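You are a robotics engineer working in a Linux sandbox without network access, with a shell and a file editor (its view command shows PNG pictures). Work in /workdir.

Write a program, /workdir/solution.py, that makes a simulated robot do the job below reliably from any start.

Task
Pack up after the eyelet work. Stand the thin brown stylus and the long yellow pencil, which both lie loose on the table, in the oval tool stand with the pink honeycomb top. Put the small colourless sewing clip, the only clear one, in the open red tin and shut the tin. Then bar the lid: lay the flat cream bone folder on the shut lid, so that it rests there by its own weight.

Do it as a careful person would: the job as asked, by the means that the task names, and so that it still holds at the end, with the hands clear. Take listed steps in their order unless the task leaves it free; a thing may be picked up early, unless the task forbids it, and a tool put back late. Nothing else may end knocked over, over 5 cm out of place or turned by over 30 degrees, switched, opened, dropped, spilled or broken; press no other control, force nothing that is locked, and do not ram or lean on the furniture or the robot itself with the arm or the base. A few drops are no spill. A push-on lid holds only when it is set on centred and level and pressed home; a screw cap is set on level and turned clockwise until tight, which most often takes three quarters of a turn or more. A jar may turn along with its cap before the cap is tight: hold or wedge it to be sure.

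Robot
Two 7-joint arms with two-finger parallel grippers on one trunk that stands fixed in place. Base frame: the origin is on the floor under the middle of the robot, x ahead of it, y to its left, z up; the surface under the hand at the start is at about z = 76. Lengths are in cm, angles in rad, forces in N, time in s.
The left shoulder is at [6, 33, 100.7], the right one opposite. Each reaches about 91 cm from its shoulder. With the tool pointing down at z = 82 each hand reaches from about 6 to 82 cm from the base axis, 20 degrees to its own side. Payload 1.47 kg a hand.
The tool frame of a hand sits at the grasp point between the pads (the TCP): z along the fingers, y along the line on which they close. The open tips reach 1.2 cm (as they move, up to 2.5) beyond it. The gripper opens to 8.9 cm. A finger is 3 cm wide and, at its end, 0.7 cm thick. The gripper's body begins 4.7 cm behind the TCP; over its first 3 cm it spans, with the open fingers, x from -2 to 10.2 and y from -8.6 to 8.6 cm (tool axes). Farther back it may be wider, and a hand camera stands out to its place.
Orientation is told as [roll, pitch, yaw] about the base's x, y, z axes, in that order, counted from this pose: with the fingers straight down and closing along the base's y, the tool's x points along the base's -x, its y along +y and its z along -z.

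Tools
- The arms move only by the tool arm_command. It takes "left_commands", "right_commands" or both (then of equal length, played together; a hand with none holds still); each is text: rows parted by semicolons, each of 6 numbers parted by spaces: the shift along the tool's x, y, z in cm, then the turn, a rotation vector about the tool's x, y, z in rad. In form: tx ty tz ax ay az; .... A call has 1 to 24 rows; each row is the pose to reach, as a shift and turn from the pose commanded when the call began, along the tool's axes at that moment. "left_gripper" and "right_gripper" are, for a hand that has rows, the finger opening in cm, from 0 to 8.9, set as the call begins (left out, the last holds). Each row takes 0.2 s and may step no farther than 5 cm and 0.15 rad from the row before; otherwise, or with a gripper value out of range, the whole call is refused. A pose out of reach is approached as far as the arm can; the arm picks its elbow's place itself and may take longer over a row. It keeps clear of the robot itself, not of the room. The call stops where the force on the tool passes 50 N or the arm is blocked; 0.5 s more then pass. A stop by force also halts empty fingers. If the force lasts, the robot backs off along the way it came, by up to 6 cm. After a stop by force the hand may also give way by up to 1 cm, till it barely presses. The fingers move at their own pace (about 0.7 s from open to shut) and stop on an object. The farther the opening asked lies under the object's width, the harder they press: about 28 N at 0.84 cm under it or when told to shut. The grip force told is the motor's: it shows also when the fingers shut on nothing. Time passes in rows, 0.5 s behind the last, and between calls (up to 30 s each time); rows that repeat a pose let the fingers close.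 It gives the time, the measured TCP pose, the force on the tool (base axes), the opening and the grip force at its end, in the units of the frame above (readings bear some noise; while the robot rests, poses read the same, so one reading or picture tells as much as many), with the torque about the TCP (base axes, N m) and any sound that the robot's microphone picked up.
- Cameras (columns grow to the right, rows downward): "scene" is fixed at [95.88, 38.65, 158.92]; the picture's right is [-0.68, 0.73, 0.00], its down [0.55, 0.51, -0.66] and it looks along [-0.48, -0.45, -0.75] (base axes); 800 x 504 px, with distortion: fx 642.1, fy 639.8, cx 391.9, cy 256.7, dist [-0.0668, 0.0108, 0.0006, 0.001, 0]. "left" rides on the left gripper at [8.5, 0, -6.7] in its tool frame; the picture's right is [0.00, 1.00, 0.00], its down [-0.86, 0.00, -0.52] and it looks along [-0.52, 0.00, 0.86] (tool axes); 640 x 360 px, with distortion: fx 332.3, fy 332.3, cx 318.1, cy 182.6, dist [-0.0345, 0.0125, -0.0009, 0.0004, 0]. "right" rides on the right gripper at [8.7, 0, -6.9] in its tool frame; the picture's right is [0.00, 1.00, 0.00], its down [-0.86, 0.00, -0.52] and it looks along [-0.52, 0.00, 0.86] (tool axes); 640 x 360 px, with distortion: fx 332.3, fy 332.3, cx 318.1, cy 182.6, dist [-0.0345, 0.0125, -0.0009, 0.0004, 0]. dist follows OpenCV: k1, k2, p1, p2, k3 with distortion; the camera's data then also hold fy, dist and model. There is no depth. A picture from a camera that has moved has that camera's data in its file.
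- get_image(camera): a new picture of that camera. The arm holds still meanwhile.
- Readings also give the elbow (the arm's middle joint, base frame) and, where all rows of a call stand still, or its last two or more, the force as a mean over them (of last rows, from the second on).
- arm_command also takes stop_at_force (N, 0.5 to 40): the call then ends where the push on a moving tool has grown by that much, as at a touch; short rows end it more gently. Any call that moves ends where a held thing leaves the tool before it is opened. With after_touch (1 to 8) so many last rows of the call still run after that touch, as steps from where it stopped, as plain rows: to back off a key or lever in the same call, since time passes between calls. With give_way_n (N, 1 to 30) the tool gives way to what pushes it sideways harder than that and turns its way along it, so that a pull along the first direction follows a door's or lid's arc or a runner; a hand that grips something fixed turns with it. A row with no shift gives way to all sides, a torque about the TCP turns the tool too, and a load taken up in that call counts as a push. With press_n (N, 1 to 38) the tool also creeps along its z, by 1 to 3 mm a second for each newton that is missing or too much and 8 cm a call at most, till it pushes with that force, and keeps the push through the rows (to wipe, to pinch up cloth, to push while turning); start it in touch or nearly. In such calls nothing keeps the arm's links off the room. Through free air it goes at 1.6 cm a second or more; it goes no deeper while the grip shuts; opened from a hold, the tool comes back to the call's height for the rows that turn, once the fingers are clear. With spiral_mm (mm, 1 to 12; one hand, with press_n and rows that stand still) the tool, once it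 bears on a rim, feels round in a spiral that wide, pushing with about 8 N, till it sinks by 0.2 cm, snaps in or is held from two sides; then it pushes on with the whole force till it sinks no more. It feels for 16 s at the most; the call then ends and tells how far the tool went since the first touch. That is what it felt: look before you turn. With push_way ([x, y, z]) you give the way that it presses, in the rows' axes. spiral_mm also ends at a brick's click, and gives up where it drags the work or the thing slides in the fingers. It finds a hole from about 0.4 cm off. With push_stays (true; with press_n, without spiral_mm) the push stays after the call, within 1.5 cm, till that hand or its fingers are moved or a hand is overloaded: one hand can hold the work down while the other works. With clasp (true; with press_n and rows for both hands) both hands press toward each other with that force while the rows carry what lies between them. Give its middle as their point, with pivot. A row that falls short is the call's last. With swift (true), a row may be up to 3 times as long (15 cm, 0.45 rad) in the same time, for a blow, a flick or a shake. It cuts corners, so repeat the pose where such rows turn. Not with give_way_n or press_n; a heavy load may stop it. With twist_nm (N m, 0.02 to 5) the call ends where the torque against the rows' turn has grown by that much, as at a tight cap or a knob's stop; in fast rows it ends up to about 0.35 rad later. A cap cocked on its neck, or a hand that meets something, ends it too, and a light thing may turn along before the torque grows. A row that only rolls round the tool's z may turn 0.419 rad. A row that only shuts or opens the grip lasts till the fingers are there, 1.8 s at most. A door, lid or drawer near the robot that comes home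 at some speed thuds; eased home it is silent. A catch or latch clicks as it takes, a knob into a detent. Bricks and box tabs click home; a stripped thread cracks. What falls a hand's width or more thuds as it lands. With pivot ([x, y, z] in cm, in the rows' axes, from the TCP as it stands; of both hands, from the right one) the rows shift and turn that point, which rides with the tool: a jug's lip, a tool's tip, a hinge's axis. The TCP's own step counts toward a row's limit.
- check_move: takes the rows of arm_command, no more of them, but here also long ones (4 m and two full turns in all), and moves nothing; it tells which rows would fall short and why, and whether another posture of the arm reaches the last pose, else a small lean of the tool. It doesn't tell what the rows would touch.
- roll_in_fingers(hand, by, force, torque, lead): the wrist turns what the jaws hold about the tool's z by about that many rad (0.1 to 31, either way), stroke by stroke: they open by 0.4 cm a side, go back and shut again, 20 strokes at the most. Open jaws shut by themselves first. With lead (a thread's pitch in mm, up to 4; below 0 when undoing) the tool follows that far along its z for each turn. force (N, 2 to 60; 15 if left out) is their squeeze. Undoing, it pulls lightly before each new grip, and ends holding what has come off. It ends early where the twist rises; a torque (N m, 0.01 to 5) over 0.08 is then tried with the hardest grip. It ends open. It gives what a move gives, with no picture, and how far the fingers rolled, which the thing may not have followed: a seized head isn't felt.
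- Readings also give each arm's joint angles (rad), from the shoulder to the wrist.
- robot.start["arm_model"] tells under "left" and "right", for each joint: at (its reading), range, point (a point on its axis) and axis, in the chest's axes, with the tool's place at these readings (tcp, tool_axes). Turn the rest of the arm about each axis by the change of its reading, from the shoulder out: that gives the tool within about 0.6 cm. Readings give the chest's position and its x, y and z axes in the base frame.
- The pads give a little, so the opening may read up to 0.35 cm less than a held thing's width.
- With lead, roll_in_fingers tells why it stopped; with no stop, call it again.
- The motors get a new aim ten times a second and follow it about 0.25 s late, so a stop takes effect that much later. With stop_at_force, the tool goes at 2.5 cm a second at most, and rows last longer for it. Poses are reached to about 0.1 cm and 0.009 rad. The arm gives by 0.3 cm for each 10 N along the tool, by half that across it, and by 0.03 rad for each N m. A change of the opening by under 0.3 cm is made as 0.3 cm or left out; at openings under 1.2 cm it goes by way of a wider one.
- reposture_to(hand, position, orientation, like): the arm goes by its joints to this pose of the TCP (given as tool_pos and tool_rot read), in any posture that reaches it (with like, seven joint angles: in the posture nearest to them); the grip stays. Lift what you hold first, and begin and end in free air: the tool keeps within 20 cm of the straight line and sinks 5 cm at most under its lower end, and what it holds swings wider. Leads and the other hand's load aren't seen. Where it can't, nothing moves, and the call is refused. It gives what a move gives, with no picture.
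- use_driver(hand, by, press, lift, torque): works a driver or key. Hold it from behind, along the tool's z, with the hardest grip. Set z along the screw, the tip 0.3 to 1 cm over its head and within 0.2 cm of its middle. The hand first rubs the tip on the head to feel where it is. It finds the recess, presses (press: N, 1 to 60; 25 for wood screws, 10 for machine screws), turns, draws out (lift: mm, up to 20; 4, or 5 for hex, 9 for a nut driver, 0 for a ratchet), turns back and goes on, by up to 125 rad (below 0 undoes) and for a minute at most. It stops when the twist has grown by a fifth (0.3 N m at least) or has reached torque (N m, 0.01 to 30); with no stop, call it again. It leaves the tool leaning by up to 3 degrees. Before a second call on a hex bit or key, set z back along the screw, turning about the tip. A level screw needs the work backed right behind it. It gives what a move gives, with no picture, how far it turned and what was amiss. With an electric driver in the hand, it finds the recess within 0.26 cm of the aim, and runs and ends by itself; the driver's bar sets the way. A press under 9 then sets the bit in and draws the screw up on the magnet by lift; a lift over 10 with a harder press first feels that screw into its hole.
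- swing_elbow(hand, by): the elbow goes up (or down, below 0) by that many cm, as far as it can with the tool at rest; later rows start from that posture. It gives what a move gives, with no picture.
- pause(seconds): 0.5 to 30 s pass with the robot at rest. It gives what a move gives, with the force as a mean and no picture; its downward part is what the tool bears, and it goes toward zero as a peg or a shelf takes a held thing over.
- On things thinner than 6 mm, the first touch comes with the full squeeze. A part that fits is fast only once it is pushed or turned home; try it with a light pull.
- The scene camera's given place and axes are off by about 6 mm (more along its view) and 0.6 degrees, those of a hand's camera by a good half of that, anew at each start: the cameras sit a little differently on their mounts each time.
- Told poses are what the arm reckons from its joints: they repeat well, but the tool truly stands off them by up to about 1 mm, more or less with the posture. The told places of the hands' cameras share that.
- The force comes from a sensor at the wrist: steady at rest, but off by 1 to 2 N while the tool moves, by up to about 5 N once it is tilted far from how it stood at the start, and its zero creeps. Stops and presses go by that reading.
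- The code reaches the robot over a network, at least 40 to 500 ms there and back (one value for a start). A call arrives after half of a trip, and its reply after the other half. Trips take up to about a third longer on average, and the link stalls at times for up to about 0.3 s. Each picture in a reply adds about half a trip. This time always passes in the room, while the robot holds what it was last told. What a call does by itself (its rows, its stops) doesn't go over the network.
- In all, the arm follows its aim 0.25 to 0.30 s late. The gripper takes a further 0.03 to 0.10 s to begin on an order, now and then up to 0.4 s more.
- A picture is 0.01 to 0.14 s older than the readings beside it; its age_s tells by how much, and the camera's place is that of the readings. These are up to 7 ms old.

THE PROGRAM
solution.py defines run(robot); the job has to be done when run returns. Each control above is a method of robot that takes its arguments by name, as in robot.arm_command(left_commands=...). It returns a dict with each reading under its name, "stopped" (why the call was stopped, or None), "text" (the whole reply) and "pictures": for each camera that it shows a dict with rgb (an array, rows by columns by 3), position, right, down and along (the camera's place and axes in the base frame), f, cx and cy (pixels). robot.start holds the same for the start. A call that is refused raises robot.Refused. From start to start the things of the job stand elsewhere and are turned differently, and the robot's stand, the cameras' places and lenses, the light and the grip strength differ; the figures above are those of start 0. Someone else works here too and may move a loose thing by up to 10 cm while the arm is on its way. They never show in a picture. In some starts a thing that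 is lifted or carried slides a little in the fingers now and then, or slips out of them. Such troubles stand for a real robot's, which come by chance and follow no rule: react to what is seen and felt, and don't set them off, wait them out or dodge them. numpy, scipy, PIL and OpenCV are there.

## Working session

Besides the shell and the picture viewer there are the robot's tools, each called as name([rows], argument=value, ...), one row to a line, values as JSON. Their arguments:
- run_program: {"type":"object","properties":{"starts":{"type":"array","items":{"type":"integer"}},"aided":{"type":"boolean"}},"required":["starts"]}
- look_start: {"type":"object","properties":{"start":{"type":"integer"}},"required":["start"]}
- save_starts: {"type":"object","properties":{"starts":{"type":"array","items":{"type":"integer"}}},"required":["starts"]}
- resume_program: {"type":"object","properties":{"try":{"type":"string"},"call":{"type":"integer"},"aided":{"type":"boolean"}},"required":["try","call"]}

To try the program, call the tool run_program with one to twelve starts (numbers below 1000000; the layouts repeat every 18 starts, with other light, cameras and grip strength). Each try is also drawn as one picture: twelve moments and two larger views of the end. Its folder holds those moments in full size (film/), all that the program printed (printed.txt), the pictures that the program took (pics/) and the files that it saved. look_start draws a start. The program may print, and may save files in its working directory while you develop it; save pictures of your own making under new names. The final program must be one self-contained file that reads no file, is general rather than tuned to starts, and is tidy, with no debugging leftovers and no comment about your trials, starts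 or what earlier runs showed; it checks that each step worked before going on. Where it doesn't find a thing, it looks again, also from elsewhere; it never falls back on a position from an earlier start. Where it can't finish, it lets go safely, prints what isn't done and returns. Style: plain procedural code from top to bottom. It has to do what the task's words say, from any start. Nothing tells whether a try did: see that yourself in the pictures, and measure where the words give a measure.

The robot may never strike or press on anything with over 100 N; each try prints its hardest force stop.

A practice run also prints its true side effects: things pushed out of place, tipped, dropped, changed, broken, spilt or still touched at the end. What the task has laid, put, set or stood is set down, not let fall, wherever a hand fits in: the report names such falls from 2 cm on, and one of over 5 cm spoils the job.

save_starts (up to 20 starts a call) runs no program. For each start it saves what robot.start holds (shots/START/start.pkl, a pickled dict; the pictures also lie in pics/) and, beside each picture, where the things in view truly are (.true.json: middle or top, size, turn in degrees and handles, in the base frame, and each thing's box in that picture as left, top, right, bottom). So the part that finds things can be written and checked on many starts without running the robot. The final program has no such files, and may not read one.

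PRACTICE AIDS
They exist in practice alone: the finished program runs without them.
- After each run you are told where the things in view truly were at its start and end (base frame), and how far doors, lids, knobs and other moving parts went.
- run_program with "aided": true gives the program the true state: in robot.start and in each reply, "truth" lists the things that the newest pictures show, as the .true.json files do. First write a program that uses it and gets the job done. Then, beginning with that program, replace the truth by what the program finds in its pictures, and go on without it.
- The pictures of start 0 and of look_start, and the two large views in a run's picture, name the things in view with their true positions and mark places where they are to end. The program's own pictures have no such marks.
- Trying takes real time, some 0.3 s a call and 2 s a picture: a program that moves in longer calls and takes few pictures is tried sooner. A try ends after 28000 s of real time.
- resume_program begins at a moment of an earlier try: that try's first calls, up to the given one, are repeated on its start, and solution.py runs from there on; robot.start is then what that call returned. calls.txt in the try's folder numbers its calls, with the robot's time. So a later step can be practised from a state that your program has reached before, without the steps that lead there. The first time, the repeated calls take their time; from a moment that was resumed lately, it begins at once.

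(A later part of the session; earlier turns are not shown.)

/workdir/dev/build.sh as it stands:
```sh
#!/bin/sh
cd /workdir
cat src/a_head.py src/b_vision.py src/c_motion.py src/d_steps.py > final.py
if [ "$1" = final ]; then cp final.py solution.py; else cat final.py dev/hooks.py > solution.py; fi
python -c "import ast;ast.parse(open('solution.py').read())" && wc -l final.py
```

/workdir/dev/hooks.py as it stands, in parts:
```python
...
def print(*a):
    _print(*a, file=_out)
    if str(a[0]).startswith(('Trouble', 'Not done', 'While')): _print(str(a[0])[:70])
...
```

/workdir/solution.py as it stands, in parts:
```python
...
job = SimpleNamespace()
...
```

View /tmp/v.png

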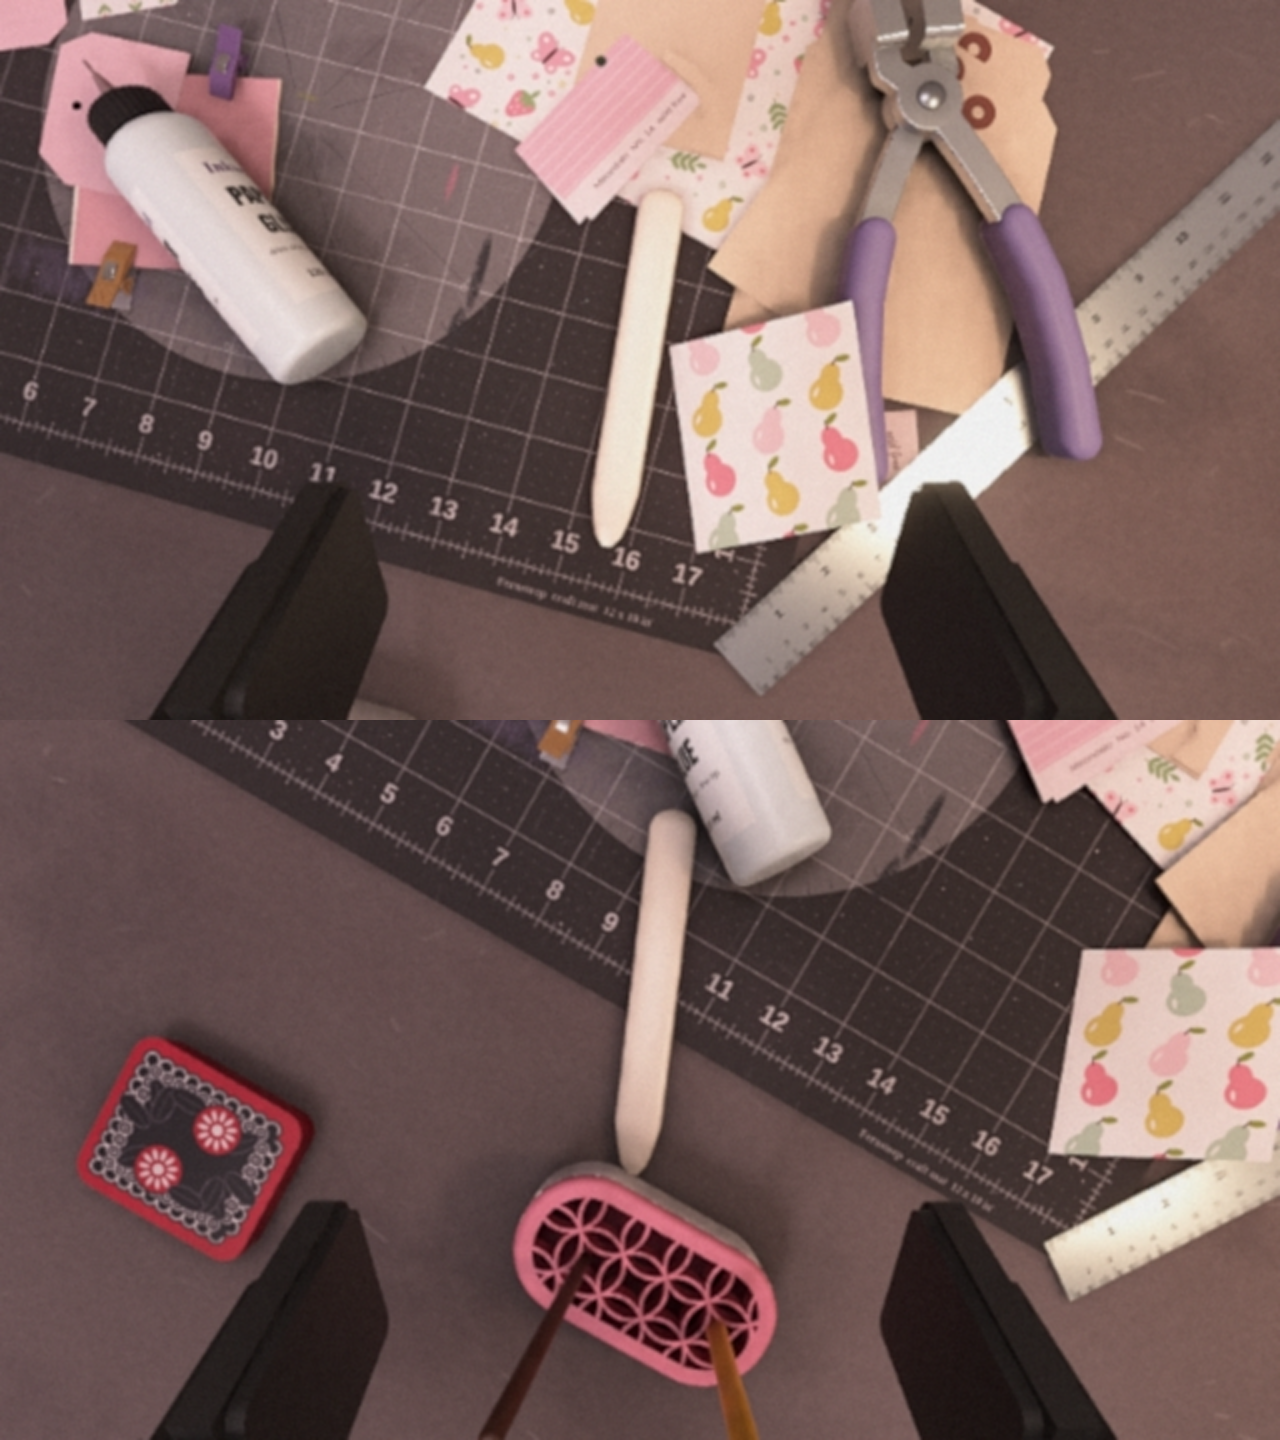

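```bash
cd /workdir && cat > dev/watch.py <<'E'


# ======== practice only: log the things beside the folder
_W = {}
def _watch(tag):
    r = job.robot.get_image(camera='scene')
    out = []
    for t in r.get('truth') or []:
        if t['name'] in ('pear card', 'ruler', 'punch pliers') or 'paper' in t['name'] or 'card' in t['name'] or 'tag' in t['name']:
            v = (t['centre'], t.get('yaw'), t.get('tilt'))
            key = (t['name'], round(t['centre'][0] / 3), round(t['centre'][1] / 3))
            if _W.get(key) != v:
                out.append((t['name'], v)); _W[key] = v
    print('WATCH', tag, r.get('t'), job.now['t'], out)
_run0 = run
def run(robot):
    _run0(robot)
    for _ in range(12):
        job.now.update(robot.pause(seconds=10))
        _watch('after')
_command3 = command
def command(hand, rows, opening=None, guard=None):
    try:
        return _command3(hand, rows, opening, guard)
    finally:
        _watch('call')
E
dev/build.sh && python dev/mkresume.py 'runs/050_start44/p31*' 2 >> solution.py && cat dev/watch.py >> solution.py; tail -5 runs/050_start44/calls.txt; grep -n 'tin_is_shut' runs/050_start44/log.txt | cut -c1-120
```

```text
1302 final.py
222 431.4 s arm_command
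223 433.1 s arm_command
224 433.1 s get_image
225 435.2 s arm_command
226 438.7 s arm_command
307:   348.4 tin_is_shut/look/travel/move/command l 6 [45.12  7.83 95.7   0.01  0.    0.  ] w 0.0 F [-0.2, 0.0, 0.0]    
308:   350.4 tin_is_shut/look/travel/move/command l 7 [44.98 10.19 95.75 -0.54  0.25 -0.15] w 8.88 F [0.1, 0.0, -0.1]   
309:   353.1 tin_is_shut/look/travel/move/command l 2 [44.96 10.02 90.17 -0.53  0.25 -0.14] w 8.88 F [-0.3, 0.2, 0.0]   
310:  PIC p31_tin_is_shut-look offset [ 0.3   0.28 -0.03] real 589
```

resume_program(try="050_start44", call=180, aided=true)

```text
start 44: the program ran to its end; ended at 531 s after 70 calls; force stops 0; side effects: none; picture: runs/051_start44/film.png
truly, at the start (base frame, cm): pencil middle [32.5, -21.8, 76.4], turned -90.0 degrees; tool stand middle [50.0, -8.0, 77.7], turned -90.0 degrees; embossing stylus middle [31.0, -0.9, 76.3], turned -90.0 degrees; sewing clip middle [46.0, 22.0, 76.3], turned -90.0 degrees; eyelet tin middle [45.0, 10.0, 76.5], turned -90.0 degrees; tin lid middle [45.0, 15.4, 80.4], turned to 115.0 degrees (shut 0.0, open 115.0); bone folder middle [68.6, -16.1, 76.5], turned -174.0 degrees; pear card middle [67.5, -21.8, 77.6], turned 23.0 degrees; eyelet middle [45.3, 7.8, 76.3], turned -53.0 degrees; clip jaw middle [46.0, 21.8, 76.6], turned to -0.0 degrees (shut 0.0, open 32.0); eyelet middle [45.0, 12.2, 76.3], turned -53.0 degrees; eyelet middle [43.8, 10.0, 76.3], turned -53.0 degrees; eyelet middle [45.7, 8.9, 76.3], turned -53.0 degrees; eyelet middle [45.9, 11.1, 76.3], turned -53.0 degrees; offcut card middle [67.9, -27.1, 76.0], turned 19.0 degrees; glue bottle middle [70.1, 1.4, 78.2], turned 146.0 degrees
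truly, at the end (base frame, cm): pencil middle [50.0, -10.8, 83.9], turned 173.0 degrees; tool stand middle [50.0, -8.0, 77.7], turned -90.0 degrees; embossing stylus middle [49.1, -5.4, 82.8], turned -177.0 degrees; eyelet tin middle [44.9, 9.9, 76.5], turned -90.0 degrees; tin lid middle [44.9, 9.9, 77.2], turned to 1.1 degrees (shut 0.0, open 115.0); bone folder middle [45.0, 10.0, 77.6], turned -135.0 degrees; plain gift tag middle [58.3, 36.5, 76.0], turned 121.0 degrees; rubber stamp middle [60.0, -56.0, 79.2], turned -80.0 degrees; offcut card middle [67.9, -27.1, 76.0], turned 19.0 degrees; pear card middle [67.5, -21.8, 77.6], turned 23.0 degrees; ruler middle [71.6, -32.1, 76.2], turned -33.0 degrees
truly, parts that move: tin lid turns from 0 (shut) to 115 (open) degrees: 115 at the start, 0.1 to 115 on the way, 1.1 at the end; clip jaw turns from 0 (shut) to 32 (open) degrees: -0 at the start, -0 to 12.8 on the way, -0 at the end; clip jaw turns from 0 (shut) to 32 (open) degrees: -0 at the start, -0 to -0 on the way, -0 at the end; clip jaw turns from 0 (shut) to 32 (open) degrees: 2 at the start, 2 to 2 on the way, 2 at the end; tag end turns from 0 (shut) to 80 (open) degrees: 0 at the start, 0 to 0 on the way, 0 at the end; tag end turns from 0 (shut) to 80 (open) degrees: 0 at the start, 0 to 0 on the way, 0 at the end; tag end turns from 0 (shut) to 80 (open) degrees: 0 at the start, 0 to 0 on the way, -0 at the end; booklet cover turns from 0 (shut) to 178 (open) degrees: -0 at the start, -0 to -0 on the way, -0 at the end
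```

```bash
cd /workdir && grep -E 'WATCH|lay_folder/pinch' runs/051_start44/log.txt | grep -v '\[\]$' | cut -c1-330; grep -c WATCH runs/051_start44/log.txt
```

```text
WATCH call None 356.7 [('plain gift tag', ([58.3, 36.5, 76.0], 121.0, 0)), ('offcut card', ([67.9, -27.1, 76.0], 19.0, 0)), ('pear card', ([67.5, -21.8, 77.6], 23.0, 22)), ('ruler', ([71.6, -32.1, 76.2], -33.0, 1))]
WATCH call None 359.6 [('punch pliers', ([76.3, -24.7, 77.5], 22.0, 2)), ('offcut card', ([77.7, -12.2, 76.4], 154.0, 0)), ('offcut card', ([77.9, -12.5, 76.4], 153.0, 0)), ('luggage tag', ([77.5, -22.7, 76.3], 178.0, 2)), ('offcut card', ([79.6, -15.6, 76.5], -172.0, 1)), ('luggage tag', ([78.6, -23.4, 76.4], 159.0, 2))]
WATCH call None 362.0 [('luggage tag', ([77.5, -22.7, 76.3], 178.0, 2)), ('offcut card', ([77.7, -12.2, 76.4], 154.0, 0)), ('offcut card', ([77.9, -12.5, 76.4], 153.0, 0)), ('luggage tag', ([78.6, -23.4, 76.4], 159.0, 2)), ('luggage tag', ([76.9, -27.1, 76.3], -179.0, 3))]
   364.4 lay_folder/pinch/travel/move/command r 1 [ 64.33 -17.32  93.16   0.26   0.57   0.15] w 8.88 F [0.0, -0.3, 0.5]    
WATCH call None 364.4 [('luggage tag', ([77.5, -22.7, 76.3], 178.0, 2)), ('offcut card', ([77.7, -12.2, 76.4], 154.0, 0)), ('offcut card', ([77.9, -12.5, 76.4], 153.0, 0)), ('luggage tag', ([78.6, -23.4, 76.4], 159.0, 2))]
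   365.7 lay_folder/pinch/travel/move/command r 3 [ 64.53 -16.57  93.12   0.11   0.45   0.05] w 3.15 F [-0.2, -0.5, 0.7]    
WATCH call None 365.7 [('offcut card', ([77.7, -12.2, 76.4], 154.0, 0)), ('offcut card', ([77.9, -12.5, 76.4], 153.0, 0)), ('luggage tag', ([77.5, -22.7, 76.3], 178.0, 2)), ('luggage tag', ([78.6, -23.4, 76.4], 159.0, 2))]
   370.4 lay_folder/pinch/travel/move/command r 4 [ 64.45 -16.5   83.14   0.11   0.45   0.05] w 3.15 F [0.2, -0.4, 0.7]    
WATCH call None 370.4 [('offcut card', ([77.7, -12.2, 76.4], 154.0, 0)), ('offcut card', ([77.9, -12.5, 76.4], 153.0, 0)), ('luggage tag', ([77.5, -22.7, 76.3], 178.0, 2)), ('luggage tag', ([78.6, -23.4, 76.4], 159.0, 2))]
   372.3 lay_folder/pinch/lower/move/command r 2 [ 64.52 -16.58  80.07   0.11   0.44   0.05] w 3.15 F [0.0, -0.2, 0.7]    
WATCH call None 372.3 [('offcut card', ([77.7, -12.2, 76.4], 154.0, 0)), ('offcut card', ([77.9, -12.5, 76.4], 153.0, 0)), ('luggage tag', ([77.5, -22.7, 76.3], 178.0, 2)), ('luggage tag', ([78.6, -23.4, 76.4], 159.0, 2)), ('luggage tag', ([79.8, -23.1, 76.3], 176.0, 2))]
   374.2 lay_folder/pinch/lower/move/command r 7 [ 64.46 -16.46  79.09   0.11   0.44   0.05] w 3.15 F [0.1, -0.2, 1.0] stopped in row   
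WATCH call None 374.2 [('offcut card', ([77.7, -12.2, 76.4], 154.0, 0)), ('offcut card', ([77.9, -12.5, 76.4], 153.0, 0)), ('luggage tag', ([77.5, -22.7, 76.3], 178.0, 2)), ('luggage tag', ([78.6, -23.4, 76.4], 159.0, 2)), ('paper dot', ([80.4, -11.5, 76.4], -90.0, 0))]
   376.7 lay_folder/pinch/move/command r 8 [ 60.49 -16.96  80.54   0.11   0.44   0.05] w 1.85 F [0.6, -0.7, 0.5]    ([64.6, -16.5, 77.9], -174.0, 0)
WATCH call None 376.7 [('offcut card', ([77.7, -12.2, 76.4], 154.0, 0)), ('offcut card', ([77.9, -12.5, 76.4], 153.0, 0)), ('luggage tag', ([77.5, -22.7, 76.3], 178.0, 2)), ('luggage tag', ([78.6, -23.4, 76.4], 159.0, 2))]
WATCH call None 378.9 [('offcut card', ([77.7, -12.2, 76.4], 154.0, 0)), ('offcut card', ([77.9, -12.5, 76.4], 153.0, 0)), ('luggage tag', ([77.5, -22.7, 76.3], 178.0, 2)), ('luggage tag', ([78.6, -23.4, 76.4], 159.0, 2))]
WATCH call None 382.5 [('floral-backed gift tag', ([73.0, 6.6, 76.5], -177.0, 1)), ('tag end', ([73.0, 9.1, 76.6], None, None))]
33
```

```bash
cd /workdir && ls -d runs/*start173; for r in runs/050_start45 runs/047_start31 $(ls -d runs/*start173); do echo == $r; grep -E 'lay_folder/pinch/(lower|move)|INJECTED DROP folder|lost the folder|plan .*|lay_folder/let_go|Not done' $r/log.txt | tail -14 | cut -c1-220; done
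```

```text
runs/037_start173
runs/038_start173
== runs/050_start45
     plan ('left', (0, 0, 0.15), array([47.08, 13.39,  1.57]))
     plan ('left', (0, 3.141592653589793, 0.3), array([43.39, 13.15,  2.23]))
     plan ('left', (0, 0, 0), array([43.39, 13.15,  5.37]))
     plan ('left', (np.float64(4.0), 3.141592653589793, 0.45), array([44.93, 15.01,  3.15]))
   364.4 lay_folder/pinch/lower/move/command l 1 [ 64.19 -11.46  80.06   0.1    0.45   0.05] w 3.16 F [-0.1, -0.4, 0.6]    
   366.3 lay_folder/pinch/lower/move/command l 7 [ 64.26 -11.53  78.97   0.11   0.45   0.05] w 3.16 F [-0.1, -0.5, 1.3] stopped in row   
   369.9 lay_folder/pinch/move/command l 8 [ 60.26 -11.92  80.47   0.11   0.45   0.05] w 1.84 F [-0.1, -0.2, 0.2]    ([64.6, -11.5, 77.9], -174.0, 0)
INJECTED DROP folder [57.73  6.76 88.99  0.06  0.44  0.02]
Trouble: the fingers have lost the folder
     plan ('left', (np.float64(4.0), 3.141592653589793, 0.15), array([44.98, 14.99,  3.15]))
   404.0 lay_folder/pinch/lower/move/command l 1 [56.96  7.4  79.92 -0.05  0.15 -0.01] w 3.16 F [0.3, -0.5, 0.5]    
   406.1 lay_folder/pinch/lower/move/command l 7 [57.    7.4  78.6  -0.05  0.15  0.  ] w 3.16 F [0.3, -0.4, 1.2] stopped in row   
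   408.4 lay_folder/pinch/move/command l 8 [52.99  7.56 80.11 -0.05  0.15  0.  ] w 1.84 F [0.3, -0.7, 0.2]    ([57.0, 7.4, 78.0], 178.0, 1)
   419.3 lay_folder/let_go/set_opening/command l 1 [41.25 14.98 79.74  0.01  0.16 -0.  ] w 3.13 F [0.0, -0.7, 0.6]    
== runs/047_start31
     plan ('left', (0, 3.141592653589793, 0), array([62.02, -1.61,  1.57]))
     plan ('left', (0, 3.141592653589793, 0.15), array([61.99, -1.6 ,  1.57]))
     plan ('left', (0, 3.141592653589793, 0), array([61.99, -1.6 ,  1.57]))
     plan ('right', (np.float64(4.0), 3.141592653589793, 0.45), array([59.97,  0.11,  3.14]))
   518.2 lay_folder/pinch/lower/move/command r 1 [ 79.29 -26.56  80.09   0.11   0.44   0.06] w 3.15 F [-0.4, 0.4, 0.4]   
   520.0 lay_folder/pinch/lower/move/command r 7 [ 79.29 -26.51  79.1    0.1    0.45   0.04] w 3.15 F [-0.2, 0.4, 0.7] stopped in row  
   522.8 lay_folder/pinch/move/command r 8 [ 75.23 -26.95  80.54   0.1    0.45   0.04] w 1.84 F [0.0, 0.2, 0.2]   ([79.6, -26.6, 77.9], -175.0, 0)
INJECTED DROP folder [ 74.3  -22.25  89.17   0.09   0.45   0.04]
Trouble: the fingers have lost the folder
     plan ('right', (np.float64(0.0), 3.141592653589793, 0.3), array([59.99,  0.11,  3.93]))
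   559.1 lay_folder/pinch/lower/move/command r 1 [ 77.42 -22.58  80.08   0.55   0.26   0.15] w 3.15 F [-0.5, 0.1, 0.5]   
   561.0 lay_folder/pinch/lower/move/command r 7 [ 77.43 -22.63  79.03   0.55   0.26   0.15] w 3.15 F [0.1, 0.6, 0.9] stopped in row  
   563.0 lay_folder/pinch/move/command r 6 [ 77.43 -22.64  80.51   0.55   0.26   0.16] w 1.84 F [-0.3, 0.1, 0.1]   ([77.5, -22.6, 77.9], -149.0, 0)
   574.3 lay_folder/let_go/set_opening/command r 1 [60.06  0.27 80.14  0.79  0.21  0.21] w 3.08 F [-0.2, 0.4, 0.7]   
== runs/037_start173
     plan ('right', (0, 0, 0), array([40.99, -4.05,  1.62]))
     plan ('right', (0, 0, 0), array([ 42.99, -18.03,   1.31]))
     plan ('left', (0, 3.141592653589793, 0.3), array([52.07,  8.41,  1.57]))
     plan ('right', (np.float64(4.0), 3.141592653589793, 0.45), array([49.94,  9.86,  3.93]))
   300.8 lay_folder/pinch/lower/move r 1 [ 69.33 -16.61  80.15   0.1    0.45   0.05] w 3.17 F [0.5, 0.1, 0.2]   
   302.7 lay_folder/pinch/lower/move r 7 [ 69.34 -16.58  79.08   0.1    0.45   0.05] w 3.17 F [0.2, -0.3, 0.5] stopped in row  
   306.2 lay_folder/pinch/move r 8 [ 65.39 -16.97  80.57   0.1    0.45   0.05] w 1.84 F [0.7, 0.1, -0.2]   ([69.7, -16.5, 77.9], -174.0, 0)
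   320.7 lay_folder/let_go/set_opening r 1 [47.13  6.89 80.08  0.78  0.32  0.32] w 3.08 F [0.3, 0.1, 0.4]   
== runs/038_start173grep: runs/038_start173/log.txt: No such file or directory
```

```bash
cd /workdir && sed -n 186,215p runs/050_start44/calls.txt | tr '\n' ';'; ls runs/050_start44/pics | tail -12; ls runs/050_start44/film; sed -i "s/if t\['name'\] in ('pear card', 'ruler', 'punch pliers') or 'paper' in t\['name'\] or 'card' in t\['name'\] or 'tag' in t\['name'\]:/if t['name'] in ('pear card', 'ruler', 'punch pliers', 'glue bottle'):/; s/range(12)/range(4)/" dev/watch.py; dev/build.sh && python dev/mkresume.py 'runs/050_start44/p34*' 2 >> solution.py && cat dev/watch.py >> solution.py
```

```text
186 365.2 s arm_command;187 369.7 s arm_command;188 371.5 s arm_command;189 373.4 s arm_command;190 376.0 s arm_command;191 378.0 s arm_command;192 379.8 s arm_command;193 380.8 s arm_command;194 381.9 s arm_command;195 383.1 s arm_command;196 384.9 s arm_command;197 388.0 s arm_command;198 388.1 s get_image;199 390.0 s arm_command;200 391.6 s arm_command;201 394.2 s arm_command;202 394.3 s get_image;203 396.2 s arm_command;204 397.1 s arm_command;205 399.9 s arm_command;206 399.9 s get_image;207 402.8 s arm_command;208 404.6 s arm_command;209 411.4 s arm_command;210 413.1 s arm_command;211 415.0 s arm_command;212 417.0 s arm_command;213 418.6 s arm_command;214 421.2 s arm_command;215 423.0 s arm_command;219_right.json
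219_right.png
234_right.json
234_right.png
238_right.json
238_right.png
243_right.json
243_right.png
254_right.json
254_right.png
262_right.json
262_right.png
00_0s.png
01_40s.png
02_59s.png
03_84s.png
04_106s.png
05_137s.png
06_165s.png
07_204s.png
08_243s.png
09_305s.png
10_360s.png
11_439s.png
1302 final.py
```

resume_program(try="050_start44", call=206, aided=true)

```text
start 44: the program ran to its end; ended at 495 s after 61 calls; force stops 0; side effects: none; picture: runs/052_start44/film.png
truly, at the start (base frame, cm): pencil middle [32.5, -21.8, 76.4], turned -90.0 degrees; tool stand middle [50.0, -8.0, 77.7], turned -90.0 degrees; embossing stylus middle [31.0, -0.9, 76.3], turned -90.0 degrees; sewing clip middle [46.0, 22.0, 76.3], turned -90.0 degrees; eyelet tin middle [45.0, 10.0, 76.5], turned -90.0 degrees; tin lid middle [45.0, 15.4, 80.4], turned to 115.0 degrees (shut 0.0, open 115.0); bone folder middle [68.6, -16.1, 76.5], turned -174.0 degrees; pear card middle [67.5, -21.8, 77.6], turned 23.0 degrees; eyelet middle [45.3, 7.8, 76.3], turned -53.0 degrees; clip jaw middle [46.0, 21.8, 76.6], turned to -0.0 degrees (shut 0.0, open 32.0); eyelet middle [45.0, 12.2, 76.3], turned -53.0 degrees; eyelet middle [43.8, 10.0, 76.3], turned -53.0 degrees; eyelet middle [45.7, 8.9, 76.3], turned -53.0 degrees; eyelet middle [45.9, 11.1, 76.3], turned -53.0 degrees; offcut card middle [67.9, -27.1, 76.0], turned 19.0 degrees; glue bottle middle [70.1, 1.4, 78.2], turned 146.0 degrees
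truly, at the end (base frame, cm): pencil middle [50.0, -10.8, 83.9], turned 174.0 degrees; tool stand middle [50.0, -8.0, 77.7], turned -90.0 degrees; embossing stylus middle [49.0, -5.4, 82.8], turned -177.0 degrees; eyelet tin middle [45.0, 9.8, 76.5], turned -90.0 degrees; tin lid middle [45.0, 9.8, 77.2], turned to 1.1 degrees (shut 0.0, open 115.0); bone folder middle [44.8, 9.6, 77.6], turned -135.0 degrees; plain gift tag middle [58.3, 36.5, 76.0], turned 121.0 degrees; rubber stamp middle [60.0, -56.0, 79.2], turned -80.0 degrees; offcut card middle [67.9, -27.1, 76.0], turned 19.0 degrees; pear card middle [67.4, -21.6, 77.6], turned 22.0 degrees; ruler middle [71.6, -32.1, 76.2], turned -33.0 degrees
truly, parts that move: tin lid turns from 0 (shut) to 115 (open) degrees: 115 at the start, 0.2 to 115 on the way, 1.1 at the end; clip jaw turns from 0 (shut) to 32 (open) degrees: -0 at the start, -0 to -0 on the way, -0 at the end; clip jaw turns from 0 (shut) to 32 (open) degrees: 2 at the start, 2 to 2 on the way, 2 at the end; booklet cover turns from 0 (shut) to 178 (open) degrees: -0 at the start, -0 to -0 on the way, -0 at the end; tag end turns from 0 (shut) to 80 (open) degrees: -0 at the start, -0 to -0 on the way, -0 at the end; clip jaw turns from 0 (shut) to 32 (open) degrees: 2.1 at the start, 2.1 to 2.1 on the way, 2.1 at the end; pliers handle turns from 0 (shut) to 8 (open) degrees: -0 at the start, -0 to -0 on the way, -0 at the end
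```

```bash
cd /workdir && grep -E 'WATCH|lay_folder/pinch' runs/052_start44/log.txt | grep -v '\[\]$' | cut -c1-260
```

```text
WATCH call None 402.0 [('glue bottle', ([70.1, 1.4, 78.2], 146.0, 89)), ('pear card', ([67.4, -21.7, 77.6], 22.0, 23))]
   414.6 lay_folder/pinch/travel/move/command r 2 [56.14 -4.79 98.26  0.51  0.47  0.26] w 8.88 F [0.2, -0.3, 0.7]    
   416.4 lay_folder/pinch/travel/move/command r 6 [59.68 -2.83 98.3   0.41 -0.    0.  ] w 3.15 F [0.3, -0.4, 0.5]    
   423.5 lay_folder/pinch/travel/move/command r 6 [59.75 -2.78 82.7   0.41 -0.    0.  ] w 3.15 F [0.2, -0.3, 0.5]    
   425.4 lay_folder/pinch/lower/move/command r 1 [59.69 -2.83 79.7   0.42 -0.    0.  ] w 3.15 F [0.4, -0.4, 0.5]    
   427.3 lay_folder/pinch/lower/move/command r 7 [59.76 -2.8  78.69  0.41  0.   -0.01] w 3.15 F [0.3, -0.4, 0.8] stopped in row   
   429.6 lay_folder/pinch/move/command r 6 [59.71 -2.89 80.15  0.41  0.   -0.01] w 1.85 F [0.3, -0.3, 0.1]    ([59.4, -3.0, 77.9], -156.0, 0)
WATCH call None 429.6 [('pear card', ([67.4, -21.6, 77.6], 22.0, 22))]
WATCH call None 452.6 [('ruler', ([71.6, -32.1, 76.2], -33.0, 2))]
```

```bash
cd /workdir && dev/build.sh final && cp solution.py dev/final_v2.py && python -m pyflakes solution.py 2>&1 | head; awk 'length>135' solution.py | wc -l
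```

```text
1302 final.py
python3.13: No module named pyflakes
3
```

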